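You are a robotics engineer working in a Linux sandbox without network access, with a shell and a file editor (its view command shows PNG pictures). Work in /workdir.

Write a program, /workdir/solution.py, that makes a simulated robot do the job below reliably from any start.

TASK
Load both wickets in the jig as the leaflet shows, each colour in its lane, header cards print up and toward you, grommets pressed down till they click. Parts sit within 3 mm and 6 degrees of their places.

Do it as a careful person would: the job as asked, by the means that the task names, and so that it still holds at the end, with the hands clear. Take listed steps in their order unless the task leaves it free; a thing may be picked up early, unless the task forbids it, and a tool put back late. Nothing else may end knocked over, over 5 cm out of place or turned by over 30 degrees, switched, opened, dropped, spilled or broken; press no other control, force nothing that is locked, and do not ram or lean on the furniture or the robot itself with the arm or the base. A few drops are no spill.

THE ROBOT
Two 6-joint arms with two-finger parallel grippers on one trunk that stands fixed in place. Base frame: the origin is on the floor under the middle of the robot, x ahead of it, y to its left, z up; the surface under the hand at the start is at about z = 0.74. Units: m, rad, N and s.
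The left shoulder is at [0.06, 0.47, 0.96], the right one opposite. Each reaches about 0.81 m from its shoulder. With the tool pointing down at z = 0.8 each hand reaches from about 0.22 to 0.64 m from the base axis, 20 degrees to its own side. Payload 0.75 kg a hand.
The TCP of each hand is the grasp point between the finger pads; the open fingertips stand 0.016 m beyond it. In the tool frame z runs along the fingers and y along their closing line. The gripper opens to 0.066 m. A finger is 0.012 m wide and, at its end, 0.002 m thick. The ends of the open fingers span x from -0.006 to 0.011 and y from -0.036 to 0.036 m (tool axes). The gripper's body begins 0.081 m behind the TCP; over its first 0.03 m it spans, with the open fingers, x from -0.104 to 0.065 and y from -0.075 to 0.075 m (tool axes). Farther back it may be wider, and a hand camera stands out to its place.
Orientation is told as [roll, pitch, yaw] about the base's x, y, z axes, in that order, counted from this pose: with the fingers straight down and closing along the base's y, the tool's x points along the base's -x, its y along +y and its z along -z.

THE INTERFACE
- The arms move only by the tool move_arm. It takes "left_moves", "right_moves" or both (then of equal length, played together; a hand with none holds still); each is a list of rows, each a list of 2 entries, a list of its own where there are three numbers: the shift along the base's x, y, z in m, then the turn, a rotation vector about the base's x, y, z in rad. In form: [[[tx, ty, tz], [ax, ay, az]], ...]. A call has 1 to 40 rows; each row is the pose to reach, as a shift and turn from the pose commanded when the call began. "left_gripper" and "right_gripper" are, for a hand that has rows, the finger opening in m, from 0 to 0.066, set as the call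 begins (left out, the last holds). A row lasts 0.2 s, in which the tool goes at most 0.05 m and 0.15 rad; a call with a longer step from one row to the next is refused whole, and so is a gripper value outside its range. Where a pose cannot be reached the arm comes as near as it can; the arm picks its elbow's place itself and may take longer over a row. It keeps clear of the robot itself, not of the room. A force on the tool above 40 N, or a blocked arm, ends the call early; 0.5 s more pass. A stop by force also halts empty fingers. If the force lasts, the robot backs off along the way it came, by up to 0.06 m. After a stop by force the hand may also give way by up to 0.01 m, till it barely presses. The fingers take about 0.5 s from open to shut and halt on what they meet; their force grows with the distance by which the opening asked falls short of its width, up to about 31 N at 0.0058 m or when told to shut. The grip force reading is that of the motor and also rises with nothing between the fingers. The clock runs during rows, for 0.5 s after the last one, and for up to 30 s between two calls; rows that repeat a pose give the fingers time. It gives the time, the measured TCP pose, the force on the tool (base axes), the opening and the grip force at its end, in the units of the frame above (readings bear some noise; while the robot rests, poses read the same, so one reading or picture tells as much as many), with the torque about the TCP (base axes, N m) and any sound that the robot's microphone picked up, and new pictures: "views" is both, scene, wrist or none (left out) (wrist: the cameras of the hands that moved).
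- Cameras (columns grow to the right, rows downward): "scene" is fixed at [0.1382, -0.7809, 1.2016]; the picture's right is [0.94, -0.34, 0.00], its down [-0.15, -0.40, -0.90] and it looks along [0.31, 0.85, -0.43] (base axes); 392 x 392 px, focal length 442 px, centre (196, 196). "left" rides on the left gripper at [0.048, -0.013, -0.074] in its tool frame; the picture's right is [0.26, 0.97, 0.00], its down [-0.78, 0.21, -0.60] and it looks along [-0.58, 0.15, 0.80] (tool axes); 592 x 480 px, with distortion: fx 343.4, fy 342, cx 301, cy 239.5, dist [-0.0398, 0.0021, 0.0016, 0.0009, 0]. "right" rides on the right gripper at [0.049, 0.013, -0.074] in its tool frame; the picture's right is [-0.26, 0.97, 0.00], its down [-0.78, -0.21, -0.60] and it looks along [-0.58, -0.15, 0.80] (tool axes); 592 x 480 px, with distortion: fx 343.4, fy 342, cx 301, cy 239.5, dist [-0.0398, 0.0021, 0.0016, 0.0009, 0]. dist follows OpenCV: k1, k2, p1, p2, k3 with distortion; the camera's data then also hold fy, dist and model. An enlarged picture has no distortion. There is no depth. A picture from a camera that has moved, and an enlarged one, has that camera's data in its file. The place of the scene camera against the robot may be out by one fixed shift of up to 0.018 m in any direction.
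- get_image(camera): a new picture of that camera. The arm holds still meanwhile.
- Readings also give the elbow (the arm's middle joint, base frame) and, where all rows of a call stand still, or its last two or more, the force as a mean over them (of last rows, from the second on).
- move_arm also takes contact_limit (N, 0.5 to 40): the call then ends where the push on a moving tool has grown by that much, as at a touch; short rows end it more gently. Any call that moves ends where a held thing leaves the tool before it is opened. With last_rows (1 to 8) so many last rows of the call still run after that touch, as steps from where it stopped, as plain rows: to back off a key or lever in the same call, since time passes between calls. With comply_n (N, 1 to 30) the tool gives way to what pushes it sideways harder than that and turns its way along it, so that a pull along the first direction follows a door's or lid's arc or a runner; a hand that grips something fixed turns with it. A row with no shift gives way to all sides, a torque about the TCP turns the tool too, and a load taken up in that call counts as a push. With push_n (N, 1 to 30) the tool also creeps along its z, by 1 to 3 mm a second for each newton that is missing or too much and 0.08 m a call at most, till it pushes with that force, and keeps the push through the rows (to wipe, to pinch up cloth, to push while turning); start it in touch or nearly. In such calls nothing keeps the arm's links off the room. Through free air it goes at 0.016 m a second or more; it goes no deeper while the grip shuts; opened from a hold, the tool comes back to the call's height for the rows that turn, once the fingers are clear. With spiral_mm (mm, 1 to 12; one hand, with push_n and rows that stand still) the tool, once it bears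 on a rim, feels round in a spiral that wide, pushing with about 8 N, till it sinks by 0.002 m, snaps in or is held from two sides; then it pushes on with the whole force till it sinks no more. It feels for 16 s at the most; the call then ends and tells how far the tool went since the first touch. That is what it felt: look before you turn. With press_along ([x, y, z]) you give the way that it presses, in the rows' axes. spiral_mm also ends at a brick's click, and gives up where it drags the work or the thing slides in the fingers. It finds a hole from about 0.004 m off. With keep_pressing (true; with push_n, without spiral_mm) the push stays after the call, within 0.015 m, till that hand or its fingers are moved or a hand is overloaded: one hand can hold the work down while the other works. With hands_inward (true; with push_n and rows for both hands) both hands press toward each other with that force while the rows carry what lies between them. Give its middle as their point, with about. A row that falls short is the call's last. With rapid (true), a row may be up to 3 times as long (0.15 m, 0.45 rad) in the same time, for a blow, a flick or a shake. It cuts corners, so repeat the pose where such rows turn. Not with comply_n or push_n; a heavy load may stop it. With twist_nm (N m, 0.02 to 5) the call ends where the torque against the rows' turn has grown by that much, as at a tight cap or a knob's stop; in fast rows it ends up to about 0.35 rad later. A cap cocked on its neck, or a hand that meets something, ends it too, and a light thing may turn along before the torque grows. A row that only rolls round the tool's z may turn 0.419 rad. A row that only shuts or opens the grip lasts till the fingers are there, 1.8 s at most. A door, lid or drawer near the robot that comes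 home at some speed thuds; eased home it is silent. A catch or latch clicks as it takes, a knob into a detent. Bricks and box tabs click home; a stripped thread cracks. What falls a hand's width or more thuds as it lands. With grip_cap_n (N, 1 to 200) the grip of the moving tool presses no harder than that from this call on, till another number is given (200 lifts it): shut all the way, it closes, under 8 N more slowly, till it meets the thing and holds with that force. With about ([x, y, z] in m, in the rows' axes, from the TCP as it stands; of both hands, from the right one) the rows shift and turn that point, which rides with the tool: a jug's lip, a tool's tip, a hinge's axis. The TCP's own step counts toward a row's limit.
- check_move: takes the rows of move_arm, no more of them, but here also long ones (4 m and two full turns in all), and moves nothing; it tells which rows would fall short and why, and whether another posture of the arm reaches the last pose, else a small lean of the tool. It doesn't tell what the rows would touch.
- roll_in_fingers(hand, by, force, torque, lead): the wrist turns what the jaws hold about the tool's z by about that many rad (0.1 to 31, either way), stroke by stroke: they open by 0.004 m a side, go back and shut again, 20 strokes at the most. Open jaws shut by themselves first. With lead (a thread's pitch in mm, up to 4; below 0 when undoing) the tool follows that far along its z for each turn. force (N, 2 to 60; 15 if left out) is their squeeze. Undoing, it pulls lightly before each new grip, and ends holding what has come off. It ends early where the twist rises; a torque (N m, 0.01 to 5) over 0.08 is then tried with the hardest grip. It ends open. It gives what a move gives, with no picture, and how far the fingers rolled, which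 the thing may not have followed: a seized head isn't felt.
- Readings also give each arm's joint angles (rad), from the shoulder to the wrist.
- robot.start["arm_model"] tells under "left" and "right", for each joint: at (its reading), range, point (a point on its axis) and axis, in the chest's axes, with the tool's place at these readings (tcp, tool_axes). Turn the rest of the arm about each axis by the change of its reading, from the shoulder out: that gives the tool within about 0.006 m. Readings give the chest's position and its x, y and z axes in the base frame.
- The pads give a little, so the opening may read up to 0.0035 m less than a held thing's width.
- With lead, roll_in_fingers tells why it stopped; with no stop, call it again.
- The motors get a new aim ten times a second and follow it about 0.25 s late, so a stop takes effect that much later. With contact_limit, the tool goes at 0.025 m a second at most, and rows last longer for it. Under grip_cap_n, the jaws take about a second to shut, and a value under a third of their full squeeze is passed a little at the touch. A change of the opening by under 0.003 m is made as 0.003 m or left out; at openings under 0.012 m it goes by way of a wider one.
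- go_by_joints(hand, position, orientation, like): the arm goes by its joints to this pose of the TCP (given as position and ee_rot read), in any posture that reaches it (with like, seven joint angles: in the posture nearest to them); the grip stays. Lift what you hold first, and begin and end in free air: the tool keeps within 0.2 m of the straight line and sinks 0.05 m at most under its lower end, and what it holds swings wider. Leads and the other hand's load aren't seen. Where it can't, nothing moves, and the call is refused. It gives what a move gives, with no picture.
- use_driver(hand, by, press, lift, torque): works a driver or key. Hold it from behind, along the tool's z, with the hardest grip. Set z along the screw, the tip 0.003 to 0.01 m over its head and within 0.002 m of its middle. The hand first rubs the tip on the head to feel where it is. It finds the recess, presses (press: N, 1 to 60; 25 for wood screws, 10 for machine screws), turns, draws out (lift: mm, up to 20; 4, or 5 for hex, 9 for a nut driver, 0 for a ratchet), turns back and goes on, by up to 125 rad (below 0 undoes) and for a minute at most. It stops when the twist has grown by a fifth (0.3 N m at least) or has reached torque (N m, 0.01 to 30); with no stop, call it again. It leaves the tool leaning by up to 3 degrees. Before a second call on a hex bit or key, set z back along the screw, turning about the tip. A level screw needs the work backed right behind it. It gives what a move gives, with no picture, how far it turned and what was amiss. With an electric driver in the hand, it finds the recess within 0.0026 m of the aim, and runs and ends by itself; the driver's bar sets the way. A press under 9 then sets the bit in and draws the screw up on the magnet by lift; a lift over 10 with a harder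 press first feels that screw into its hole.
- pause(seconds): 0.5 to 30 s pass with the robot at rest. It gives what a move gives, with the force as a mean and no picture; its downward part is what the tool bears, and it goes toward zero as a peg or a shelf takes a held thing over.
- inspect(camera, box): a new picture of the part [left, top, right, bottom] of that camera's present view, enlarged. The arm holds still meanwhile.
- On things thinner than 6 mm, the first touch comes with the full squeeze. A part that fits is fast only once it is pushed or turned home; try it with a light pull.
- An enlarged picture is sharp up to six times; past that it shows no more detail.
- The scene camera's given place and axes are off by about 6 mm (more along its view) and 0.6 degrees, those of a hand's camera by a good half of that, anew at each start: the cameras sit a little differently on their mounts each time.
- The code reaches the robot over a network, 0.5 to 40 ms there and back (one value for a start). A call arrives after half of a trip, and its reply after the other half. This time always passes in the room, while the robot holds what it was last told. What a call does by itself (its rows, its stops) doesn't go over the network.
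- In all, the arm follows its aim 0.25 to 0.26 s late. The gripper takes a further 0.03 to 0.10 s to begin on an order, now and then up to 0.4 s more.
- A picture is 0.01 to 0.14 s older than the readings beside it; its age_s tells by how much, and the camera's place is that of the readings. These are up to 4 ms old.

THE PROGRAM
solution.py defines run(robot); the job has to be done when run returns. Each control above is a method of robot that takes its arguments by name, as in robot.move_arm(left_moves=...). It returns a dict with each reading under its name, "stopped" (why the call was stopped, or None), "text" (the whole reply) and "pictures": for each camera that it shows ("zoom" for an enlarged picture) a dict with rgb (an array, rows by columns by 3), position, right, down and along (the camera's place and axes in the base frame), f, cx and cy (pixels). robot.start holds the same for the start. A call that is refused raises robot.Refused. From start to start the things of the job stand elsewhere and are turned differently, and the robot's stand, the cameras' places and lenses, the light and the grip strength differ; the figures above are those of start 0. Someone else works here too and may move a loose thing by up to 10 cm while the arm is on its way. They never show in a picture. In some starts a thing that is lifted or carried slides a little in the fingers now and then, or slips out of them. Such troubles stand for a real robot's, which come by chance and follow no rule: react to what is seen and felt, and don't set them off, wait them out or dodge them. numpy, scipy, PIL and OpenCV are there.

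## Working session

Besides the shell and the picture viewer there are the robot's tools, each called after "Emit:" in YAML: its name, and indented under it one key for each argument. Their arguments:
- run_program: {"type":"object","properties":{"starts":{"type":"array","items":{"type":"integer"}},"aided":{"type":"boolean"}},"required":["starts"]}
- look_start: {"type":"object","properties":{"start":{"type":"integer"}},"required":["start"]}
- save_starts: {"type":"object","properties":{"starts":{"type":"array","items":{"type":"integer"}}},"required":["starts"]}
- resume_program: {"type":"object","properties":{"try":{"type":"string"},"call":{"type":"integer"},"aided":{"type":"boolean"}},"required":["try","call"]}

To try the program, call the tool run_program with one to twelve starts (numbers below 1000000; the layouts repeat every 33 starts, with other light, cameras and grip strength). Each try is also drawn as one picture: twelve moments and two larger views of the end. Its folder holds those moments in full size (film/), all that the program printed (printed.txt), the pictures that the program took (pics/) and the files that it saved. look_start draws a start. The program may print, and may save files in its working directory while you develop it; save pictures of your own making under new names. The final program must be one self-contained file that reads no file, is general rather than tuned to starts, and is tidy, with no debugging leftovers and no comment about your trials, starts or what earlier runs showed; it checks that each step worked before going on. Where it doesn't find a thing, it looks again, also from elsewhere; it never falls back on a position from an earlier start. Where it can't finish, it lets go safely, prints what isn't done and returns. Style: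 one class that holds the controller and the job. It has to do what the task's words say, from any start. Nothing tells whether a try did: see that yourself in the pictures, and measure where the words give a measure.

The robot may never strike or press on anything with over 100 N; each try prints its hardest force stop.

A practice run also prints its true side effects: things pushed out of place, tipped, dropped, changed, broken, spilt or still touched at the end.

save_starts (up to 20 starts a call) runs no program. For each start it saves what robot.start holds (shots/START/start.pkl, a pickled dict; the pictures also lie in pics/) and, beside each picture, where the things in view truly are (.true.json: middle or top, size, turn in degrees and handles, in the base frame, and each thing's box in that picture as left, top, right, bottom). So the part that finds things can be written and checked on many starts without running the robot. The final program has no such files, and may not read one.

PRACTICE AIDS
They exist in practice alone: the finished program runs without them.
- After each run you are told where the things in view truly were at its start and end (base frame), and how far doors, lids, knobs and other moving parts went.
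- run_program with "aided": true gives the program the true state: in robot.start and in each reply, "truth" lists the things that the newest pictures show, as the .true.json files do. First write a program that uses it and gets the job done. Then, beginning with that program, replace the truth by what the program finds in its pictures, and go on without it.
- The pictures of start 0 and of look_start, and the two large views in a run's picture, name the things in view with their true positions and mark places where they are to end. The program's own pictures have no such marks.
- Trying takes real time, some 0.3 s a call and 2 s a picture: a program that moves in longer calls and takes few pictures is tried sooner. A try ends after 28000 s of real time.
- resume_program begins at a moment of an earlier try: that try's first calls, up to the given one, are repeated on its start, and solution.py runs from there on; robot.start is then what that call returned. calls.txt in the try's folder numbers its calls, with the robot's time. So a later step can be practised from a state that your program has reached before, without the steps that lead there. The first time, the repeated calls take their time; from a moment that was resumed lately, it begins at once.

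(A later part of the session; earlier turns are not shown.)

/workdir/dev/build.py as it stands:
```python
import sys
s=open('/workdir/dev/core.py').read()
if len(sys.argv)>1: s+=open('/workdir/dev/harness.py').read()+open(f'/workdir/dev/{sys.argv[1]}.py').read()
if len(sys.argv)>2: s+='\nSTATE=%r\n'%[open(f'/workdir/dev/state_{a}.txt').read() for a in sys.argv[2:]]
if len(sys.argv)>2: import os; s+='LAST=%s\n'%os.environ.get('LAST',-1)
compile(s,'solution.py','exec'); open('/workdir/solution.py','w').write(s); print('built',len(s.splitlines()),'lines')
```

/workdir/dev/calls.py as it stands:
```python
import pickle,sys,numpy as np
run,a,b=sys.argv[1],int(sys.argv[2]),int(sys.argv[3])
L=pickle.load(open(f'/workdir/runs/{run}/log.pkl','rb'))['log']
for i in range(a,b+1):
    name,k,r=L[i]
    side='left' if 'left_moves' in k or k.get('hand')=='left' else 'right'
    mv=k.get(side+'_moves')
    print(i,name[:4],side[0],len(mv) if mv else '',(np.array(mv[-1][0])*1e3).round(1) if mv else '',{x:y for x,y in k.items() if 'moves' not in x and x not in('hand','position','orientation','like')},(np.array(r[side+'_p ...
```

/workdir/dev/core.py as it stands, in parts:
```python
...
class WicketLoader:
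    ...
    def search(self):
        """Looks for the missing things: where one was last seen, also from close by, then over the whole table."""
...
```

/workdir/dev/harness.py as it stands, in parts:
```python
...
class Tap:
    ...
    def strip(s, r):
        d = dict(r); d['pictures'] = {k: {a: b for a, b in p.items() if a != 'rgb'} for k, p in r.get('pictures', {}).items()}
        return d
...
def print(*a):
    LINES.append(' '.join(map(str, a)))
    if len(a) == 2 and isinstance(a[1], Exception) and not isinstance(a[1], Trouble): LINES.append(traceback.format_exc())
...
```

Emit:
run_program:
  starts: [124,125,126,127,128,129,130,131,132,133,134,135]

```text
start 124: the program ran to its end; ended at 1328 s after 908 calls; force stops 0; side effects: none; picture: runs/059_start124/film.png
truly, at the start (base frame, m): wire wicket middle [0.528, 0.173, 0.786], turned -77.0 degrees; backing card middle [0.37, 0.336, 0.756], turned -83.0 degrees; blue bag wad middle [0.305, 0.088, 0.747], turned -95.0 degrees; blue bag wad middle [0.381, 0.187, 0.747], turned -100.0 degrees; header card middle [0.521, 0.355, 0.756], turned -83.0 degrees; wire wicket middle [0.491, -0.282, 0.786], turned -59.0 degrees; backing card middle [0.298, -0.411, 0.756], turned -93.0 degrees; pink bag wad middle [0.334, -0.218, 0.747], turned -85.0 degrees; pink bag wad middle [0.45, -0.506, 0.747], turned 89.0 degrees; header card middle [0.45, -0.419, 0.756], turned -93.0 degrees; rubber grommet middle [0.498, 0.107, 0.746], turned -55.0 degrees; rubber grommet middle [0.549, -0.024, 0.746], turned 59.0 degrees; rubber grommet middle [0.521, -0.413, 0.746], turned -92.0 degrees; rubber grommet middle [0.533, -0.193, 0.746], turned -111.0 degrees; wire holder middle [0.528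, 0.173, 0.753], turned -77.0 degrees; leaflet middle [0.681, 0.003, 0.873], turned -92.0 degrees
truly, at the end (base frame, m): wire wicket middle [0.48, 0.002, 0.786], turned -90.0 degrees; blue bag wad middle [0.402, 0.002, 0.791], turned -90.0 degrees; blue bag wad middle [0.402, 0.002, 0.777], turned -90.0 degrees; header card middle [0.474, 0.002, 0.8], turned -90.0 degrees; pink bag wad middle [0.403, -0.101, 0.777], turned -90.0 degrees; pink bag wad middle [0.402, -0.102, 0.791], turned -90.0 degrees; header card middle [0.474, -0.102, 0.8], turned -90.0 degrees; rubber grommet middle [0.48, -0.014, 0.809], turned -79.0 degrees; rubber grommet middle [0.48, 0.018, 0.809], turned 40.0 degrees; card rest middle [0.345, -0.413, 0.747], turned -93.0 degrees; card rest middle [0.416, 0.342, 0.747], turned -83.0 degrees; wire holder middle [0.488, -0.285, 0.753], turned -59.0 degrees
Done: both wickets are loaded.

start 125: the program ran to its end; ended at 1327 s after 908 calls; force stops 0; side effects: none; picture: runs/059_start125/film.png
truly, at the start (base frame, m): wire wicket middle [0.518, 0.191, 0.786], turned -109.0 degrees; backing card middle [0.438, 0.399, 0.756], turned -87.0 degrees; blue bag wad middle [0.375, 0.213, 0.747], turned 79.0 degrees; blue bag wad middle [0.368, 0.313, 0.747], turned -91.0 degrees; header card middle [0.59, 0.408, 0.756], turned -87.0 degrees; wire wicket middle [0.528, -0.143, 0.786], turned -99.0 degrees; backing card middle [0.312, -0.332, 0.756], turned -103.0 degrees; pink bag wad middle [0.307, -0.092, 0.747], turned -93.0 degrees; pink bag wad middle [0.376, -0.172, 0.747], turned -90.0 degrees; header card middle [0.46, -0.367, 0.756], turned -103.0 degrees; rubber grommet middle [0.548, 0.334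, 0.746], turned 33.0 degrees; rubber grommet middle [0.321, 0.471, 0.746], turned -125.0 degrees; rubber grommet middle [0.59, -0.169, 0.746], turned -42.0 degrees; card rest middle [0.358, -0.342, 0.747], turned -103.0 degrees; wire holder middle [0.528, -0.143, 0.753], turned -99.0 degrees; wire holder middle [0.518, 0.191, 0.753], turned -109.0 degrees
truly, at the end (base frame, m): backing card middle [0.403, 0.102, 0.768], turned -90.0 degrees; blue bag wad middle [0.402, 0.101, 0.791], turned -89.0 degrees; blue bag wad middle [0.403, 0.102, 0.777], turned -90.0 degrees; header card middle [0.474, 0.102, 0.8], turned -90.0 degrees; wire wicket middle [0.48, -0.002, 0.786], turned -90.0 degrees; backing card middle [0.403, -0.002, 0.768], turned -90.0 degrees; pink bag wad middle [0.403, -0.002, 0.791], turned -90.0 degrees; pink bag wad middle [0.403, -0.002, 0.777], turned -90.0 degrees; header card middle [0.475, -0.002, 0.8], turned -90.0 degrees; rubber grommet middle [0.48, 0.014, 0.808], turned -14.0 degrees; rubber grommet middle [0.48, -0.018, 0.808], turned -27.0 degrees; card rest middle [0.358, -0.342, 0.747], turned -103.0 degrees; card rest middle [0.485, 0.401, 0.747], turned -87.0 degrees
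Done: both wickets are loaded.

start 126: the program ran to its end; ended at 1325 s after 899 calls; force stops 0; side effects: none; picture: runs/059_start126/film.png
truly, at the start (base frame, m): wire wicket middle [0.534, 0.319, 0.786], turned -58.0 degrees; backing card middle [0.303, 0.454, 0.756], turned -95.0 degrees; blue bag wad middle [0.305, 0.269, 0.747], turned -88.0 degrees; blue bag wad middle [0.343, 0.357, 0.747], turned -86.0 degrees; header card middle [0.454, 0.441, 0.756], turned -95.0 degrees; wire wicket middle [0.495, -0.085, 0.786], turned -86.0 degrees; backing card middle [0.367, -0.259, 0.756], turned -94.0 degrees; pink bag wad middle [0.33, -0.065, 0.747], turned -79.0 degrees; pink bag wad middle [0.347, -0.169, 0.747], turned -92.0 degrees; header card middle [0.519, -0.268, 0.756], turned -94.0 degrees; rubber grommet middle [0.626, -0.17, 0.746], turned 172.0 degrees; rubber grommet middle [0.351, -0.328, 0.746], turned 35.0 degrees; wire holder middle [0.534, 0.319, 0.753], turned -58.0 degrees; card rest middle [0.414, -0.262, 0.747], turned -94.0 degrees; wire holder middle [0.495, -0.085, 0.753], turned -86.0 degrees; card rest middle [0.349, 0.45, 0.747], turned -95.0 degrees
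truly, at the end (base frame, m): wire wicket middle [0.48, 0.152, 0.786], turned -90.0 degrees; backing card middle [0.402, 0.152, 0.768], turned -90.0 degrees; blue bag wad middle [0.403, 0.152, 0.777], turned -90.0 degrees; blue bag wad middle [0.402, 0.152, 0.791], turned -90.0 degrees; header card middle [0.474, 0.152, 0.8], turned -90.0 degrees; wire wicket middle [0.48, 0.048, 0.786], turned -90.0 degrees; backing card middle [0.403, 0.047, 0.768], turned -90.0 degrees; pink bag wad middle [0.403, 0.048, 0.777], turned -90.0 degrees; pink bag wad middle [0.403, 0.048, 0.791], turned -90.0 degrees; header card middle [0.475, 0.048, 0.8], turned -90.0 degrees; rubber grommet middle [0.48, 0.168, 0.808], turned 46.0 degrees; rubber grommet middle [0.48, 0.136, 0.808], turned -149.0 degrees; rubber grommet middle [0.48, 0.064, 0.808], turned -157.0 degrees; rubber grommet middle [0.48, 0.032, 0.808], turned -118.0 degrees; card rest middle [0.349, 0.45, 0.747], turned -95.0 degrees; card rest middle [0.414, -0.262, 0.747], turned -94.0 degrees
Done: both wickets are loaded.

start 127: the program ran to its end; ended at 1683 s after 1114 calls; force stops 0; side effects: none; picture: runs/059_start127/film.png
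truly, at the start (base frame, m): wire wicket middle [0.562, 0.247, 0.786], turned -85.0 degrees; backing card middle [0.29, 0.453, 0.756], turned -88.0 degrees; blue bag wad middle [0.296, 0.255, 0.747], turned -85.0 degrees; blue bag wad middle [0.417, 0.37, 0.747], turned -90.0 degrees; header card middle [0.442, 0.458, 0.756], turned -88.0 degrees; wire wicket middle [0.547, -0.092, 0.786], turned -79.0 degrees; backing card middle [0.348, -0.245, 0.756], turned -90.0 degrees; pink bag wad middle [0.335, -0.061, 0.747], turned -94.0 degrees; pink bag wad middle [0.351, -0.167, 0.747], turned -94.0 degrees; header card middle [0.5, -0.245, 0.756], turned -90.0 degrees; rubber grommet middle [0.586, 0.01, 0.746], turned 95.0 degrees; rubber grommet middle [0.615, -0.25, 0.746], turned 167.0 degrees; card rest middle [0.395, -0.245, 0.747], turned -90.0 degrees; wire holder middle [0.547, -0.092, 0.753], turned -79.0 degrees
truly, at the end (base frame, m): wire wicket middle [0.48, 0.152, 0.786], turned -90.0 degrees; backing card middle [0.403, 0.153, 0.768], turned -90.0 degrees; blue bag wad middle [0.403, 0.152, 0.791], turned -90.0 degrees; blue bag wad middle [0.403, 0.152, 0.777], turned -90.0 degrees; header card middle [0.475, 0.152, 0.8], turned -90.0 degrees; wire wicket middle [0.48, 0.048, 0.786], turned -90.0 degrees; backing card middle [0.402, 0.048, 0.768], turned -90.0 degrees; pink bag wad middle [0.403, 0.048, 0.777], turned -90.0 degrees; pink bag wad middle [0.403, 0.048, 0.791], turned -90.0 degrees; header card middle [0.474, 0.047, 0.8], turned -90.0 degrees; rubber grommet middle [0.48, 0.136, 0.808], turned 97.0 degrees; rubber grommet middle [0.48, 0.064, 0.808], turned -128.0 degrees; rubber grommet middle [0.48, 0.032, 0.808], turned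 -99.0 degrees; card rest middle [0.337, 0.454, 0.747], turned -88.0 degrees; card rest middle [0.395, -0.245, 0.747], turned -90.0 degrees
Trouble: the wicket doesn't show in its place
Trouble: the header isn't where it was
Trouble: the header isn't where it was
Done: both wickets are loaded.

start 128: the program ran to its end; ended at 1480 s after 1009 calls; force stops 0; side effects: none; picture: runs/059_start128/film.png
truly, at the start (base frame, m): wire wicket middle [0.595, 0.194, 0.786], turned -70.0 degrees; backing card middle [0.347, 0.447, 0.756], turned -86.0 degrees; blue bag wad middle [0.339, 0.246, 0.747], turned -101.0 degrees; blue bag wad middle [0.328, 0.348, 0.747], turned -87.0 degrees; header card middle [0.499, 0.457, 0.756], turned -86.0 degrees; wire wicket middle [0.512, -0.049, 0.786], turned -98.0 degrees; backing card middle [0.311, -0.272, 0.756], turned -93.0 degrees; pink bag wad middle [0.376, -0.055, 0.747], turned -95.0 degrees; pink bag wad middle [0.316, -0.156, 0.747], turned -82.0 degrees; header card middle [0.463, -0.279, 0.756], turned -93.0 degrees; rubber grommet middle [0.561, 0.086, 0.746], turned 39.0 degrees; rubber grommet middle [0.467, -0.336, 0.746], turned 48.0 degrees; rubber grommet middle [0.519, -0.255, 0.746], turned -164.0 degrees; card rest middle [0.358, -0.274, 0.747], turned -93.0 degrees; wire holder middle [0.512, -0.049, 0.753], turned -98.0 degrees; wire holder middle [0.595, 0.194, 0.753], turned -70.0 degrees
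truly, at the end (base frame, m): wire wicket middle [0.48, 0.152, 0.786], turned -90.0 degrees; backing card middle [0.403, 0.152, 0.768], turned -90.0 degrees; blue bag wad middle [0.403, 0.152, 0.777], turned -90.0 degrees; blue bag wad middle [0.402, 0.153, 0.791], turned -90.0 degrees; header card middle [0.474, 0.153, 0.8], turned -90.0 degrees; wire wicket middle [0.48, 0.048, 0.786], turned -90.0 degrees; backing card middle [0.403, 0.048, 0.768], turned -90.0 degrees; pink bag wad middle [0.402, 0.049, 0.777], turned -90.0 degrees; pink bag wad middle [0.403, 0.049, 0.791], turned -90.0 degrees; header card middle [0.475, 0.048, 0.8], turned -90.0 degrees; rubber grommet middle [0.48, 0.136, 0.808], turned 70.0 degrees; rubber grommet middle [0.48, 0.032, 0.808], turned 10.0 degrees; rubber grommet middle [0.48, 0.064, 0.808], turned -110.0 degrees; card rest middle [0.394, 0.45, 0.747], turned -86.0 degrees; card rest middle [0.359, -0.273, 0.747], turned -93.0 degrees
Done: both wickets are loaded.

start 129: the program ran to its end; ended at 1486 s after 1020 calls; force stops 0; side effects: none; picture: runs/059_start129/film.png
truly, at the start (base frame, m): wire wicket middle [0.523, 0.255, 0.786], turned -72.0 degrees; backing card middle [0.363, 0.487, 0.756], turned -103.0 degrees; blue bag wad middle [0.36, 0.243, 0.747], turned -81.0 degrees; blue bag wad middle [0.405, 0.355, 0.747], turned -89.0 degrees; header card middle [0.512, 0.454, 0.756], turned -103.0 degrees; wire wicket middle [0.558, -0.069, 0.786], turned -95.0 degrees; backing card middle [0.383, -0.24, 0.756], turned -86.0 degrees; pink bag wad middle [0.416, -0.053, 0.747], turned -88.0 degrees; pink bag wad middle [0.389, -0.147, 0.747], turned -92.0 degrees; header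 card middle [0.535, -0.23, 0.756], turned -86.0 degrees; rubber grommet middle [0.577, 0.273, 0.746], turned 11.0 degrees; rubber grommet middle [0.542, -0.337, 0.746], turned 118.0 degrees; rubber grommet middle [0.395, -0.325, 0.746], turned 131.0 degrees; card rest middle [0.43, -0.237, 0.747], turned -86.0 degrees; wire holder middle [0.558, -0.069, 0.753], turned -95.0 degrees; wire holder middle [0.523, 0.255, 0.753], turned -72.0 degrees
truly, at the end (base frame, m): backing card middle [0.452, 0.152, 0.768], turned -90.0 degrees; blue bag wad middle [0.453, 0.153, 0.791], turned -90.0 degrees; blue bag wad middle [0.453, 0.152, 0.777], turned -90.0 degrees; header card middle [0.524, 0.152, 0.8], turned -90.0 degrees; wire wicket middle [0.53, 0.048, 0.786], turned -90.0 degrees; backing card middle [0.453, 0.047, 0.768], turned -90.0 degrees; pink bag wad middle [0.453, 0.048, 0.777], turned -90.0 degrees; pink bag wad middle [0.453, 0.048, 0.791], turned -90.0 degrees; header card middle [0.525, 0.049, 0.8], turned -90.0 degrees; rubber grommet middle [0.53, 0.168, 0.808], turned -41.0 degrees; rubber grommet middle [0.53, 0.032, 0.808], turned 135.0 degrees; rubber grommet middle [0.53, 0.064, 0.808], turned -153.0 degrees; card rest middle [0.409, 0.477, 0.747], turned -103.0 degrees; card rest middle [0.43, -0.237, 0.747], turned -86.0 degrees; wire holder middle [0.521, 0.255, 0.753], turned -73.0 degrees
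Trouble: the blue isn't where it was
Done: both wickets are loaded.

start 130: the program ran to its end; ended at 1430 s after 1001 calls; force stops 0; side effects: none; picture: runs/059_start130/film.png
truly, at the start (base frame, m): wire wicket middle [0.6, 0.227, 0.786], turned -82.0 degrees; backing card middle [0.353, 0.457, 0.756], turned -82.0 degrees; blue bag wad middle [0.368, 0.256, 0.747], turned -86.0 degrees; blue bag wad middle [0.329, 0.358, 0.747], turned -84.0 degrees; header card middle [0.504, 0.478, 0.756], turned -82.0 degrees; wire wicket middle [0.617, -0.003, 0.786], turned -76.0 degrees; backing card middle [0.378, -0.257, 0.756], turned -101.0 degrees; pink bag wad middle [0.328, -0.057, 0.747], turned -84.0 degrees; pink bag wad middle [0.323, -0.163, 0.747], turned -88.0 degrees; header card middle [0.527, -0.287, 0.756], turned -101.0 degrees; rubber grommet middle [0.429, 0.574, 0.746], turned 97.0 degrees; rubber grommet middle [0.454, 0.343, 0.746], turned 155.0 degrees; rubber grommet middle [0.586, 0.124, 0.746], turned -131.0 degrees; rubber grommet middle [0.466, -0.112, 0.746], turned 131.0 degrees; card rest middle [0.424, -0.266, 0.747], turned -101.0 degrees; wire holder middle [0.617, -0.003, 0.753], turned -76.0 degrees
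truly, at the end (base frame, m): backing card middle [0.402, 0.152, 0.768], turned -90.0 degrees; blue bag wad middle [0.403, 0.153, 0.777], turned -90.0 degrees; blue bag wad middle [0.403, 0.152, 0.791], turned -90.0 degrees; header card middle [0.475, 0.152, 0.8], turned -90.0 degrees; wire wicket middle [0.48, 0.048, 0.786], turned -90.0 degrees; backing card middle [0.403, 0.048, 0.768], turned -90.0 degrees; pink bag wad middle [0.403, 0.048, 0.777], turned -90.0 degrees; pink bag wad middle [0.402, 0.048, 0.791], turned -90.0 degrees; header card middle [0.475, 0.048, 0.8], turned -90.0 degrees; rubber grommet middle [0.48, 0.136, 0.808], turned 130.0 degrees; rubber grommet middle [0.48, 0.064, 0.808], turned -151.0 degrees; rubber grommet middle [0.48, 0.032, 0.808], turned 156.0 degrees; card rest middle [0.4, 0.464, 0.747], turned -82.0 degrees; card rest middle [0.424, -0.266, 0.747], turned -101.0 degrees
Done: both wickets are loaded.

start 131: the program ran to its end; ended at 1660 s after 1128 calls; force stops 0; side effects: none; picture: runs/059_start131/film.png
truly, at the start (base frame, m): wire wicket middle [0.583, 0.371, 0.786], turned -75.0 degrees; backing card middle [0.407, 0.521, 0.756], turned -95.0 degrees; blue bag wad middle [0.286, 0.254, 0.747], turned -4.0 degrees; blue bag wad middle [0.405, 0.405, 0.747], turned -87.0 degrees; header card middle [0.558, 0.507, 0.756], turned -95.0 degrees; wire wicket middle [0.583, -0.062, 0.786], turned -91.0 degrees; backing card middle [0.383, -0.194, 0.756], turned -90.0 degrees; pink bag wad middle [0.377, -0.307, 0.747], turned -115.0 degrees; pink bag wad middle [0.406, -0.095, 0.747], turned -76.0 degrees; header card middle [0.535, -0.195, 0.756], turned -90.0 degrees; rubber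 grommet middle [0.481, 0.323, 0.746], turned 155.0 degrees; rubber grommet middle [0.617, 0.3, 0.746], turned 103.0 degrees; rubber grommet middle [0.61, 0.09, 0.746], turned 48.0 degrees; card rest middle [0.43, -0.194, 0.747], turned -90.0 degrees; wire holder middle [0.583, -0.062, 0.753], turned -91.0 degrees; wire holder middle [0.583, 0.371, 0.753], turned -75.0 degrees
truly, at the end (base frame, m): wire wicket middle [0.53, 0.202, 0.786], turned -90.0 degrees; backing card middle [0.452, 0.202, 0.768], turned -90.0 degrees; blue bag wad middle [0.452, 0.202, 0.791], turned -90.0 degrees; blue bag wad middle [0.452, 0.202, 0.777], turned -90.0 degrees; header card middle [0.524, 0.202, 0.8], turned -90.0 degrees; wire wicket middle [0.53, 0.098, 0.786], turned -90.0 degrees; backing card middle [0.452, 0.098, 0.768], turned -90.0 degrees; pink bag wad middle [0.452, 0.098, 0.791], turned -90.0 degrees; pink bag wad middle [0.453, 0.098, 0.777], turned -90.0 degrees; header card middle [0.524, 0.098, 0.8], turned -90.0 degrees; rubber grommet middle [0.53, 0.186, 0.808], turned 128.0 degrees; rubber grommet middle [0.529, 0.114, 0.809], turned 77.0 degrees; rubber grommet middle [0.529, 0.082, 0.809], turned -92.0 degrees; card rest middle [0.454, 0.517, 0.747], turned -95.0 degrees; wire holder middle [0.58, 0.372, 0.753], turned -75.0 degrees
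Trouble: the right arm stays off its aim
Done: both wickets are loaded.

start 132: the program ran to its end; ended at 1317 s after 906 calls; force stops 0; side effects: none; picture: runs/059_start132/film.png
truly, at the start (base frame, m): wire wicket middle [0.467, 0.214, 0.786], turned -106.0 degrees; backing card middle [0.345, 0.386, 0.756], turned -107.0 degrees; blue bag wad middle [0.319, 0.13, 0.747], turned -88.0 degrees; blue bag wad middle [0.308, 0.257, 0.747], turned -81.0 degrees; header card middle [0.49, 0.341, 0.756], turned -107.0 degrees; wire wicket middle [0.487, -0.211, 0.786], turned -81.0 degrees; backing card middle [0.368, -0.337, 0.756], turned -86.0 degrees; pink bag wad middle [0.329, -0.143, 0.747], turned -98.0 degrees; pink bag wad middle [0.322, -0.247, 0.747], turned -83.0 degrees; header card middle [0.52, -0.326, 0.756], turned -86.0 degrees; rubber grommet middle [0.522, 0.185, 0.746], turned -3.0 degrees; rubber grommet middle [0.652, -0.222, 0.746], turned -171.0 degrees; rubber grommet middle [0.498, -0.15, 0.746], turned 122.0 degrees; wire holder middle [0.467, 0.214, 0.753], turned -106.0 degrees; wire holder middle [0.487, -0.211, 0.753], turned -81.0 degrees; leaflet middle [0.672, 0.042, 0.873], turned -90.0 degrees
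truly, at the end (base frame, m): wire wicket middle [0.48, 0.052, 0.786], turned -90.0 degrees; backing card middle [0.402, 0.052, 0.768], turned -90.0 degrees; blue bag wad middle [0.403, 0.052, 0.791], turned -90.0 degrees; blue bag wad middle [0.402, 0.052, 0.777], turned -90.0 degrees; header card middle [0.474, 0.052, 0.8], turned -90.0 degrees; wire wicket middle [0.48, -0.052, 0.786], turned -90.0 degrees; backing card middle [0.402, -0.052, 0.768], turned -90.0 degrees; pink bag wad middle [0.403, -0.053, 0.791], turned -90.0 degrees; pink bag wad middle [0.403, -0.053, 0.777], turned -90.0 degrees; header card middle [0.475, -0.052, 0.8], turned -90.0 degrees; rubber grommet middle [0.48, 0.036, 0.808], turned -24.0 degrees; rubber grommet middle [0.48, 0.068, 0.808], turned 152.0 degrees; rubber grommet middle [0.48, -0.068, 0.808], turned -160.0 degrees; card rest middle [0.389, 0.372, 0.747], turned -107.0 degrees; card rest middle [0.415, -0.334, 0.747], turned -86.0 degrees; wire holder middle [0.465, 0.215, 0.753], turned -106.0 degrees
Trouble: the right arm was stopped: stopped in row 7 (right hand): the held thing left the tool; the commanded pose is now the measured one
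Done: both wickets are loaded.

start 133: the program ran to its end; ended at 1463 s after 1003 calls; force stops 0; side effects: none; picture: runs/059_start133/film.png
truly, at the start (base frame, m): wire wicket middle [0.534, 0.247, 0.786], turned -72.0 degrees; backing card middle [0.369, 0.451, 0.756], turned -94.0 degrees; blue bag wad middle [0.372, 0.236, 0.747], turned -87.0 degrees; blue bag wad middle [0.337, 0.36, 0.747], turned -86.0 degrees; header card middle [0.521, 0.44, 0.756], turned -94.0 degrees; wire wicket middle [0.553, -0.055, 0.786], turned -70.0 degrees; backing card middle [0.318, -0.259, 0.756], turned -117.0 degrees; pink bag wad middle [0.309, -0.048, 0.747], turned -91.0 degrees; pink bag wad middle [0.298, -0.13, 0.747], turned -90.0 degrees; header card middle [0.453, -0.328, 0.756], turned -117.0 degrees; rubber grommet middle [0.599, 0.387, 0.746], turned -29.0 degrees; rubber grommet middle [0.347, 0.516, 0.746], turned -39.0 degrees; rubber grommet middle [0.496, -0.045, 0.746], turned -155.0 degrees; card rest middle [0.36, -0.28, 0.747], turned -117.0 degrees; wire holder middle [0.534, 0.247, 0.753], turned -72.0 degrees; wire holder middle [0.553, -0.055, 0.753], turned -70.0 degrees
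truly, at the end (base frame, m): wire wicket middle [0.48, 0.152, 0.786], turned -90.0 degrees; backing card middle [0.403, 0.152, 0.768], turned -90.0 degrees; blue bag wad middle [0.402, 0.153, 0.791], turned -90.0 degrees; blue bag wad middle [0.402, 0.152, 0.777], turned -90.0 degrees; header card middle [0.474, 0.152, 0.8], turned -90.0 degrees; wire wicket middle [0.48, 0.048, 0.786], turned -90.0 degrees; backing card middle [0.402, 0.047, 0.768], turned -90.0 degrees; pink bag wad middle [0.403, 0.048, 0.777], turned -90.0 degrees; pink bag wad middle [0.403, 0.048, 0.791], turned -90.0 degrees; header card middle [0.475, 0.048, 0.8], turned -90.0 degrees; rubber grommet middle [0.48, 0.064, 0.808], turned -44.0 degrees; rubber grommet middle [0.48, 0.136, 0.809], turned 157.0 degrees; rubber grommet middle [0.48, 0.168, 0.809], turned 171.0 degrees; rubber grommet middle [0.48, 0.032, 0.808], turned -156.0 degrees; card rest middle [0.416, 0.447, 0.747], turned -94.0 degrees; card rest middle [0.36, -0.28, 0.747], turned -117.0 degrees
Done: both wickets are loaded.

start 134: the program ran to its end; ended at 2354 s after 1209 calls; force stops 0; side effects: none; picture: runs/059_start134/film.png
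truly, at the start (base frame, m): wire wicket middle [0.487, 0.237, 0.786], turned -90.0 degrees; backing card middle [0.342, 0.458, 0.756], turned -87.0 degrees; blue bag wad middle [0.585, 0.117, 0.747], turned 178.0 degrees; blue bag wad middle [0.282, 0.279, 0.747], turned -68.0 degrees; header card middle [0.494, 0.467, 0.756], turned -87.0 degrees; wire wicket middle [0.493, -0.043, 0.786], turned -104.0 degrees; backing card middle [0.323, -0.245, 0.756], turned -81.0 degrees; pink bag wad middle [0.343, -0.061, 0.747], turned -81.0 degrees; pink bag wad middle [0.328, -0.15, 0.747], turned -91.0 degrees; header card middle [0.473, -0.221, 0.756], turned -81.0 degrees; rubber grommet middle [0.609, 0.344, 0.746], turned 58.0 degrees; rubber grommet middle [0.658, -0.13, 0.746], turned -102.0 degrees; rubber grommet middle [0.565, -0.159, 0.746], turned 129.0 degrees; card rest middle [0.37, -0.237, 0.747], turned -81.0 degrees; wire holder middle [0.487, 0.237, 0.753], turned -90.0 degrees; wire holder middle [0.493, -0.043, 0.753], turned -104.0 degrees
truly, at the end (base frame, m): backing card middle [0.402, 0.153, 0.768], turned -90.0 degrees; blue bag wad middle [0.402, 0.152, 0.791], turned -90.0 degrees; blue bag wad middle [0.402, 0.151, 0.777], turned -90.0 degrees; header card middle [0.474, 0.152, 0.8], turned -90.0 degrees; backing card middle [0.403, 0.049, 0.768], turned -91.0 degrees; pink bag wad middle [0.404, 0.049, 0.777], turned -91.0 degrees; pink bag wad middle [0.279, -0.032, 0.769], turned -180.0 degrees; header card middle [0.257, -0.094, 0.763], turned -180.0 degrees; rubber grommet middle [0.464, 0.317, 0.746], turned -11.0 degrees; card rest middle [0.389, 0.461, 0.747], turned -87.0 degrees; card rest middle [0.37, -0.238, 0.747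], turned -81.0 degrees; wire holder middle [0.485, 0.238, 0.753], turned -90.0 degrees
Trouble: the right arm was stopped: stopped in row 10 (right hand): the held thing left the tool; the commanded pose is now the measured one
Trouble: the left arm was stopped: stopped in row 20 (left hand): the held thing left the tool; the commanded pose is now the measured one
Trouble: the left arm was stopped: stopped in row 6 (left hand): the held thing left the tool; the commanded pose is now the measured one
Trouble: the left arm stays off its aim
Trouble: the left arm stays off its aim
Trouble: the left arm was stopped: stopped in row 10 (left hand): the held thing left the tool; the commanded pose is now the measured one
Trouble: no header was found
Trouble: no header was found
Trouble: no header was found
Trouble: no header was found
Trouble: no header was found
Trouble: no header was found
Trouble: no header was found
Trouble: no header was found
Trouble: no header was found
Trouble: no header was found
Trouble: no header was found
Trouble: no header was found
Trouble: no header was found
Trouble: no header was found
Giving up: too many troubles
Not done: the header at height 0.058 m in the pink lane is missing; the grommet at height 0.062 m in the blue lane is missing; the grommet at height 0.062 m in the blue lane is missing; the grommet at height 0.062 m in the pink lane is missing; the grommet at height 0.062 m in the pink lane is missing

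start 135: the program ran to its end; ended at 1391 s after 967 calls; force stops 0; side effects: none; picture: runs/059_start135/film.png
truly, at the start (base frame, m): wire wicket middle [0.503, 0.382, 0.786], turned -121.0 degrees; backing card middle [0.33, 0.531, 0.756], turned -76.0 degrees; blue bag wad middle [0.356, 0.308, 0.747], turned -91.0 degrees; blue bag wad middle [0.349, 0.386, 0.747], turned -87.0 degrees; header card middle [0.477, 0.567, 0.756], turned -76.0 degrees; wire wicket middle [0.553, -0.007, 0.786], turned -79.0 degrees; backing card middle [0.418, -0.251, 0.756], turned -72.0 degrees; pink bag wad middle [0.31, -0.008, 0.747], turned -88.0 degrees; pink bag wad middle [0.369, -0.105, 0.747], turned -85.0 degrees; header card middle [0.563, -0.204, 0.756], turned -72.0 degrees; rubber grommet middle [0.585, 0.22, 0.746], turned 131.0 degrees; rubber grommet middle [0.571, 0.334, 0.746], turned 93.0 degrees; rubber grommet middle [0.256, 0.056, 0.746], turned 33.0 degrees; rubber grommet middle [0.577, 0.079, 0.746], turned 29.0 degrees; wire holder middle [0.503, 0.382, 0.753], turned -121.0 degrees; card rest middle [0.463, -0.237, 0.747], turned -72.0 degrees
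truly, at the end (base frame, m): wire wicket middle [0.48, 0.202, 0.786], turned -90.0 degrees; backing card middle [0.403, 0.202, 0.768], turned -90.0 degrees; blue bag wad middle [0.402, 0.202, 0.777], turned -90.0 degrees; blue bag wad middle [0.402, 0.201, 0.791], turned -90.0 degrees; header card middle [0.474, 0.202, 0.8], turned -90.0 degrees; wire wicket middle [0.48, 0.098, 0.786], turned -90.0 degrees; backing card middle [0.402, 0.098, 0.768], turned -90.0 degrees; pink bag wad middle [0.403, 0.097, 0.777], turned -90.0 degrees; pink bag wad middle [0.403, 0.097, 0.791], turned -90.0 degrees; header card middle [0.475, 0.098, 0.8], turned -90.0 degrees; rubber grommet middle [0.48, 0.114, 0.808], turned 115.0 degrees; rubber grommet middle [0.48, 0.186, 0.808], turned 63.0 degrees; rubber grommet middle [0.48, 0.082, 0.808], turned 133.0 degrees; rubber grommet middle [0.48, 0.218, 0.808], turned 50.0 degrees; card rest middle [0.375, 0.542, 0.747], turned -76.0 degrees; wire holder middle [0.502, 0.381, 0.753], turned -120.0 degrees
Done: both wickets are loaded.
```

View /workdir/runs/059_start134/film.png

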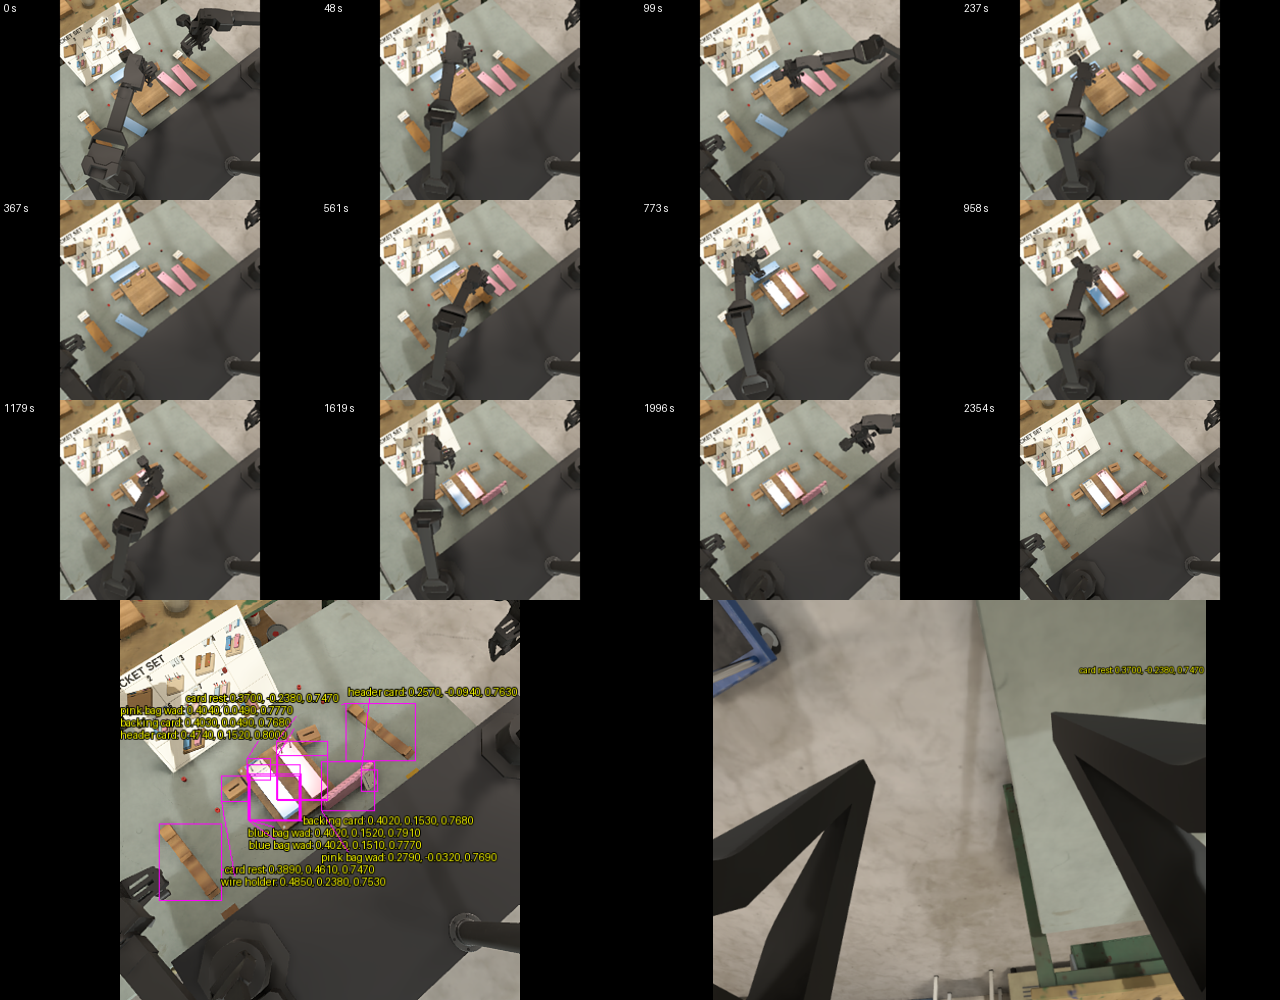

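```bash
cd /workdir && python dev/build.py e2 && ls runs/059_start134 | head; wc -l runs/059_start134/calls.txt; grep -n "left the tool" runs/059_start134/calls.txt | cut -c1-200
```

```text
built 2055 lines
calls.txt
film
film.png
pics
printed.txt
solution.py
1209 runs/059_start134/calls.txt
```

Emit:
run_program:
  starts: [134]
  aided: true

```text
start 134: the program ran to its end; ended at 1472 s after 663 calls; force stops 0; side effects: none; picture: runs/060_start134/film.png
truly, at the start (base frame, m): wire wicket middle [0.487, 0.237, 0.786], turned -90.0 degrees; backing card middle [0.342, 0.458, 0.756], turned -87.0 degrees; blue bag wad middle [0.585, 0.117, 0.747], turned 178.0 degrees; blue bag wad middle [0.282, 0.279, 0.747], turned -68.0 degrees; header card middle [0.494, 0.467, 0.756], turned -87.0 degrees; wire wicket middle [0.493, -0.043, 0.786], turned -104.0 degrees; backing card middle [0.323, -0.245, 0.756], turned -81.0 degrees; pink bag wad middle [0.343, -0.061, 0.747], turned -81.0 degrees; pink bag wad middle [0.328, -0.15, 0.747], turned -91.0 degrees; header card middle [0.473, -0.221, 0.756], turned -81.0 degrees; rubber grommet middle [0.609, 0.344, 0.746], turned 58.0 degrees; rubber grommet middle [0.658, -0.13, 0.746], turned -102.0 degrees; rubber grommet middle [0.565, -0.159, 0.746], turned 129.0 degrees; card rest middle [0.37, -0.237, 0.747], turned -81.0 degrees; wire holder middle [0.487, 0.237, 0.753], turned -90.0 degrees; wire holder middle [0.493, -0.043, 0.753], turned -104.0 degrees
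truly, at the end (base frame, m): wire wicket middle [0.48, 0.152, 0.786], turned -91.0 degrees; backing card middle [0.342, 0.458, 0.756], turned -87.0 degrees; blue bag wad middle [0.585, 0.117, 0.747], turned 178.0 degrees; blue bag wad middle [0.282, 0.279, 0.747], turned -68.0 degrees; header card middle [0.494, 0.467, 0.756], turned -87.0 degrees; wire wicket middle [0.479, 0.031, 0.787], turned -88.0 degrees; backing card middle [0.323, -0.245, 0.756], turned -81.0 degrees; pink bag wad middle [0.343, -0.061, 0.747], turned -81.0 degrees; pink bag wad middle [0.328, -0.15, 0.747], turned -91.0 degrees; header card middle [0.473, -0.221, 0.756], turned -81.0 degrees; rubber grommet middle [0.609, 0.344, 0.746], turned 58.0 degrees; rubber grommet middle [0.464, 0.317, 0.746], turned -11.0 degrees; rubber grommet middle [0.658, -0.13, 0.746], turned -102.0 degrees; rubber grommet middle [0.565, -0.159, 0.746], turned 129.0 degrees; wire holder middle [0.493, -0.043, 0.753], turned -104.0 degrees; card rest middle [0.37, -0.237, 0.747], turned -81.0 degrees
real 820 s ["Trouble: the wicket doesn't show in its place", "Trouble: the wicket isn't where it was", "Trouble: the wicket isn't where it was", 'Trouble: no wicket was found', 'Trouble: no wicket was found', 'Trouble: no wicket was found', 'Trouble: no wicket was found', 'Trouble: no wicket was found']
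```

```bash
cd /workdir && grep -v "^  \[.*\] #" runs/060_start134/dev.txt | cut -c1-150 | head -120; sed -n 600,604p runs/059_start134/calls.txt | cut -c1-300; ls runs/059_start134/pics | wc -l
```

```text
[76] PICK wick l c0.4 y-0 l10 at(0,0,68)
  [118] thread x23 (-1.4 0.4 -6.1)
  [134] seated [ 0.6  0.2 -0.4] s0.88 true[-1. -0.  0.] y-1 t0 
[134] PICK wick r c3.3 y45 l25 at(1,-15,50)
  [174] thread x21 (-0.4 -0.2 -5.7)
Trouble: the wicket doesn't show in its place
  [228] best_fit wicket 5s #99 0.46 0.69 0.59 0.49 0.62 -> 0.69
  [235] best_fit wicket 3s #104 0.59 0.59 0.54 0.48 0.50 -> 0.59
  [246] best_fit wicket 4s #111 0.63 0.54 0.44 0.54 0.32 0.31 -> 0.54
  [253] best_fit wicket 3s #117 0.52 0.59 0.36 0.57 0.42 -> 0.59
  [266] best_fit wicket 6s #124 1.00 0.61 0.54 0.71 0.64 0.53 0.52 -> 0.71
  [273] best_fit wicket 3s #131 0.58 0.60 0.64 0.46 0.52 0.51 -> 0.60
  [284] best_fit wicket 5s #139 0.88 0.69 0.55 0.91 0.90 -> 0.90
  [291] best_fit wicket 3s #144 0.69 0.58 0.55 0.70 -> 0.70
  [291] FOUND wicket [  2. -73.  66.] y168 t8 true[ -3.   4. -19.] y2 t54
[291] PICK wick l c1.5 y180 l25 at(-1,0,50)
Trouble: the wicket isn't where it was
  [306] best_fit wicket 5s #151 0.63 0.58 0.47 0.56 0.57 0.30 0.25 -> 0.58
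  [313] best_fit wicket 3s #158 0.54 0.57 0.59 0.55 0.62 0.42 -> 0.59
  [324] best_fit wicket 4s #166 0.67 0.56 0.43 0.39 0.40 0.54 -> 0.56
  [331] best_fit wicket 3s #172 0.64 0.58 0.58 0.37 0.54 0.50 -> 0.58
  [344] best_fit wicket 5s #180 0.83 0.59 0.54 0.72 0.80 0.44 0.52 -> 0.72
  [351] best_fit wicket 3s #187 0.65 0.60 0.52 0.59 0.48 -> 0.60
  [364] best_fit wicket 6s #194 0.39 0.51 0.49 0.50 0.13 0.44 0.63 -> 0.63
  [370] best_fit wicket 3s #201 0.44 0.50 0.49 0.49 0.58 -> 0.58
  [382] best_fit wicket 5s #208 0.93 0.68 0.59 0.78 0.88 -> 0.88
  [389] best_fit wicket 3s #213 0.67 0.57 0.51 0.63 0.67 -> 0.63
  [400] best_fit wicket 5s #220 0.48 0.23 0.21 0.24 0.42 0.51 0.48 -> 0.51
  [407] best_fit wicket 3s #227 0.81 0.33 0.32 0.26 0.47 0.38 
  [420] best_fit wicket 5s #235 0.00 0.42 0.41 0.74 -> 0.74
  [426] best_fit wicket 3s #239 0.55 0.45 0.40 0.54 0.55 0.60 -> 0.60
  [438] best_fit wicket 6s #247 0.52 0.53 0.41 0.39 0.59 0.58 0.27 -> 0.59
  [444] best_fit wicket 3s #254 1.00 0.52 0.48 0.38 0.58 -> 0.58
  [456] best_fit wicket 6s #261 0.00 0.50 0.38 0.69 0.50 -> 0.69
  [463] best_fit wicket 3s #266 0.00 0.39 0.41 0.57 0.55 -> 0.57
  [474] best_fit wicket 5s #273 0.75 0.43 0.43 0.39 0.35 0.42 0.33 
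  [486] best_fit wicket 6s #282 0.00 0.24 0.24 0.25 0.18 0.18 0.25 
  [498] best_fit wicket 5s #291 0.00 0.50 0.38 0.53 0.21 0.33 0.39 
  [510] best_fit wicket 5s #300 0.00 0.56 0.46 0.75 -> 0.75
  [517] best_fit wicket 3s #304 0.00 0.44 0.42 0.61 -> 0.61
  [528] best_fit wicket 5s #310 0.00 0.31 0.53 0.40 0.35 0.26 
  [540] best_fit wicket 5s #318 0.66 0.57 0.65 0.42 0.91 0.91 -> 0.65
  [547] best_fit wicket 3s #324 0.58 0.62 0.52 0.53 0.54 -> 0.62
  [558] best_fit wicket 3s #331 0.53 0.59 0.47 0.36 0.38 0.59 -> 0.59
  [565] best_fit wicket 3s #337 0.65 0.57 0.60 0.43 0.48 -> 0.57
  [578] best_fit wicket 5s #344 0.71 0.53 0.45 0.52 0.51 0.37 0.55 -> 0.55
  [585] best_fit wicket 3s #351 0.64 0.58 0.45 0.60 0.48 0.37 0.39 -> 0.60
  [598] best_fit wicket 5s #360 0.34 0.47 0.45 0.39 0.61 0.59 0.52 -> 0.61
  [604] best_fit wicket 3s #367 0.25 0.28 0.20 0.19 0.45 0.51 -> 0.51
  [616] best_fit wicket 4s #375 0.64 0.56 0.36 0.58 0.46 -> 0.64
  [623] best_fit wicket 3s #380 0.66 0.57 0.68 0.59 0.60 -> 0.68
  [623] FOUND wicket [  4. -63.  64.] y-1 t8 true[ -5.  -6. -17.] y2 t54
[623] PICK wick l c2.3 y-0 l25 at(1,0,50)
Trouble: the wicket isn't where it was
  [638] best_fit wicket 5s #388 0.62 0.60 0.51 0.61 0.30 0.56 0.53 -> 0.60
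  [645] best_fit wicket 3s #395 0.56 0.62 0.55 0.45 0.54 -> 0.62
  [656] best_fit wicket 4s #402 0.64 0.57 0.60 0.49 0.42 0.55 0.40 -> 0.60
  [662] best_fit wicket 3s #409 0.33 0.54 0.54 0.42 0.58 0.44 0.45 -> 0.58
Trouble: no wicket was found
Trouble: no wicket was found
Trouble: no wicket was found
Trouble: no wicket was found
Trouble: no wicket was found
Trouble: no wicket was found
Trouble: no wicket was found
600 941.4 s move_arm
601 942.3 s move_arm
602 943.3 s move_arm
603 944.2 s move_arm
604 945.1 s move_arm
692
```

```bash
cd /workdir && cat > dev/wstat.py <<'E'
import glob,re,os,sys,collections
rows=[]
for d in sorted(glob.glob('/workdir/runs/0[3-9]*')):
    run=os.path.basename(d)
    if run<sys.argv[1] or not os.path.exists(d+'/dev.txt'): continue
    cur=None
    for l in open(d+'/dev.txt'):
        if 'PICK' in l or 'SHOVE' in l:
            cur=None
            m=re.search(r'PICK wick (\w) c([\d.]+) y(-?\d+) l(-?\d+) at\((-?\d+),(-?\d+),(-?\d+)\)( VIA)?',l)
            if m: cur=dict(run=run,arm=m[1],cost=float(m[2]),yaw=int(m[3]),lean=int(m[4]),leg=abs(int(m[6]))>5,z=int(m[7]),via=bool(m[8]),n=0,end=''); rows.append(cur)
        elif cur is not None:
            if ' thread x' in l: cur['n']+=1
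            if ('seated' in l or 'Trouble' in l or 'DROP' in l) and not cur['end']: cur['end']='ok' if 'seated' in l else l.strip()[:40]
c=collections.defaultdict(list)
for r in rows:
    if r['n']: c[r['leg'],abs(r['lean'])//20*20].append(r['n']+(0 if r['end']=='ok' else 100))
for k in sorted(c): print(k,len(c[k]),sorted(collections.Counter(c[k]).items()))
for r in rows:
    if r['n'] and r['leg']: print(r['run'],r['arm'],r['cost'],r['yaw'],r['lean'],r['z'],r['n'],r['end'])
print('via',collections.Counter((r['leg'],r['end']) for r in rows if r['via']))
E
python dev/wstat.py 030; python dev/calls.py 060_start134 172 222 | cut -c1-170 | awk 'NR%2==1' | head -30
```

```text
(False, 0) 67 [(1, 60), (2, 6), (108, 1)]
(False, 20) 25 [(1, 22), (2, 2), (108, 1)]
(False, 40) 6 [(1, 6)]
(True, 20) 47 [(1, 24), (2, 18), (3, 3), (8, 1), (101, 1)]
(True, 40) 7 [(1, 5), (2, 1), (110, 1)]
030_start1 l 6.0 -75 35 50 2 ok
031_start1 r 4.0 -150 25 50 1 ok
033_start3 l 4.6 -45 30 68 1 ok
033_start4 l 3.7 -30 25 50 8 ok
033_start6 r 4.4 30 30 50 1 ok
033_start7 r 3.6 30 25 50 1 ok
033_start9 l 3.6 -30 25 50 1 ok
034_start12 r 5.4 45 35 50 3 ok
035_start10 r 3.2 45 25 50 1 ok
035_start11 r 3.9 45 30 50 2 ok
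035_start13 l 2.6 -45 20 50 1 ok
035_start14 l 3.8 -30 30 68 1 ok
035_start16 r 3.4 45 25 50 2 ok
035_start17 r 4.2 45 30 50 2 ok
035_start18 r 3.1 45 25 50 1 ok
036_start21 r 7.9 45 40 68 1 ok
036_start22 r 5.5 30 35 50 2 ok
036_start23 r 3.3 45 25 50 2 ok
036_start24 l 3.0 -45 25 50 1 ok
036_start27 r 3.2 45 25 50 2 ok
036_start28 r 3.4 45 25 50 1 ok
036_start29 r 3.2 45 25 50 2 ok
036_start30 r 5.0 45 35 68 1 ok
036_start31 r 6.8 30 40 68 1 ok
036_start32 r 7.9 45 40 68 1 ok
045_start105 r 4.1 30 30 50 1 ok
045_start109 r 3.2 45 25 50 2 ok
047_start38 r 3.7 45 25 50 1 ok
047_start45 r 5.4 45 35 50 3 ok
047_start56 l 8.8 -15 45 69 1 ok
047_start56 l 3.1 -45 25 50 1 ok
048_start38 l 8.6 60 40 68 1 ok
050_start46 l 2.6 -45 20 50 1 ok
050_start49 r 3.5 45 25 50 2 ok
050_start60 r 3.2 45 25 50 1 ok
050_start64 r 7.0 30 40 68 2 ok
054_start60 r 3.2 45 25 50 2 ok
057_start67 r 3.8 30 25 50 2 ok
057_start70 l 3.3 -45 25 50 1 ok
057_start73 r 3.4 30 25 50 2 ok
057_start76 r 3.2 45 25 50 1 ok
057_start79 l 2.6 -45 20 50 2 ok
057_start82 r 3.5 45 25 50 2 ok
057_start93 r 3.2 45 25 50 2 ok
058_start112 l 2.6 -45 20 50 1 ok
058_start113 l 3.8 -30 30 68 1 ok
058_start115 r 3.5 45 25 50 1 ok
058_start116 r 4.1 45 30 50 3 ok
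058_start117 r 3.1 45 25 50 2 ok
058_start120 r 7.8 45 40 68 10 Trouble: the wicket doesn't go in
058_start121 r 5.4 30 35 50 1 ok
058_start122 r 3.3 45 25 50 2 ok
058_start123 l 3.0 -45 25 68 1 ok
060_start134 r 3.3 45 25 50 1 Trouble: the wicket doesn't show in its 
via Counter({(False, ''): 4})
172 move r 2 [-0.2 -0.3 -2. ] {} [475.4  30.1 831.5] [0.5, 1.2, 2.2] 2.4 31.4 
174 move r 2 [-0.2 -0.3 -2. ] {} [476.1  30.  831. ] [1.0, -0.6, 5.2] 2.4 32.1 
176 move r 7 [0.6 2.9 6.9] {} [478.7  29.9 829.2] [6.0, 7.2, 5.6] 2.4 32.3 
178 move r 2 [-1.1  0.3 -0.2] {} [477.   29.1 828.8] [1.8, 2.3, 2.6] 2.4 32.5 
180 move r 2 [-0.8  0.2 -0.1] {} [476.7  29.4 828.8] [3.1, 2.5, 3.0] 2.4 31.8 
182 move r 4 [ -2.8  -3.6 -22.6] {} [476.4  29.5 828. ] [-6.5, -8.6, 13.9] 2.7 32.0 
184 move r 2 [-0.3 -0.3 -2. ] {} [476.4  29.6 827.8] [-3.2, -4.2, 15.2] 2.7 32.3 
186 move r 2 [-0.6 -0.2 -0.2] {} [476.2  30.1 827.7] [-5.5, -8.3, 15.0] 2.7 31.2 
188 move r 2 [-0.3 -0.4 -2. ] {} [475.1  29.9 827. ] [0.7, -0.5, 16.1] 2.7 31.7 
190 move r 2 [ 0.5 -0.3  0. ] {} [474.9  30.  826.9] [0.4, -1.4, 15.6] 2.7 32.0 
192 move r 2 [ 0.5 -0.4  0. ] {} [474.7  29.  822. ] [-3.1, -4.9, 12.0] 2.7 32.4 
194 move r 2 [-0.3 -0.4 -2. ] {} [474.6  28.4 819.1] [0.8, -0.5, 14.5] 3.0 31.8 
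196 move r 2 [1.3 0.7 0.6] {} [474.2  29.8 819.3] [-1.7, -2.5, 14.0] 2.7 32.1 
198 move r 2 [ 0.9 -0.5  0.1] {} [474.2  30.7 818.6] [-2.7, -1.5, 12.8] 3.0 32.1 
200 move r 4 [ 4.4  2.7 26.3] {} [471.7  32.  817.7] [7.0, 10.6, -0.5] 2.7 31.8 
202 move r 2 [ 2.9 -1.7  0.3] {} [471.8  31.9 817.6] [1.8, 5.9, -0.5] 2.4 31.6 
204 move r 2 [ 2.7 -1.7  0.3] {} [471.8  31.9 817.8] [-1.5, 2.7, -1.2] 2.4 31.7 
206 move r 4 [ -2.9  -3.5 -22.9] {} [475.3  32.5 818.4] [-11.2, -10.8, 9.2] 2.7 32.0 
208 move r 2 [ 0.  -1.7 -0.6] {} [475.5  32.  818. ] [-6.3, -2.2, 8.7] 3.0 31.9 
210 move r 3 [0. 0. 0.] {'grip_cap_n': 200, 'right_gripper': 0.0173} [487.9  13.8 808.3] [-2.0, -3.4, 1.0] 17.1 0.5 
212 move r 9 [-1.1 -0.9 45.8] {} [489.1  13.4 855.5] [-0.2, 0.2, -3.9] 17.1 0.0 
214 move r 1 [0. 0. 0.] {'views': 'wrist'} [490.   14.8 860.3] [-0.7, -0.8, -3.7] 66.0 0.1 
216 move r 1 [0. 0. 0.] {'views': 'wrist'} [423.8  16.7 852.9] [1.2, 1.7, 2.7] 66.0 0.0 
218 move l 16 [ 130.9 -431.5  -19.6] {'left_gripper': 0.066} [401.9  89.3 978.4] [-7.9, 9.4, -2.1] 65.4 0.1 
220 move l 8 [-33.5 -50.7   7.4] {'left_gripper': 0.066} [371.1  42.1 973.1] [10.0, -13.1, 2.3] 65.4 0.0 
222 move l 5 [-11.  -36.9 -23.3] {'left_gripper': 0.066} [359.2   4.4 962.6] [2.8, -3.4, 2.8] 65.4 0.0 
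```

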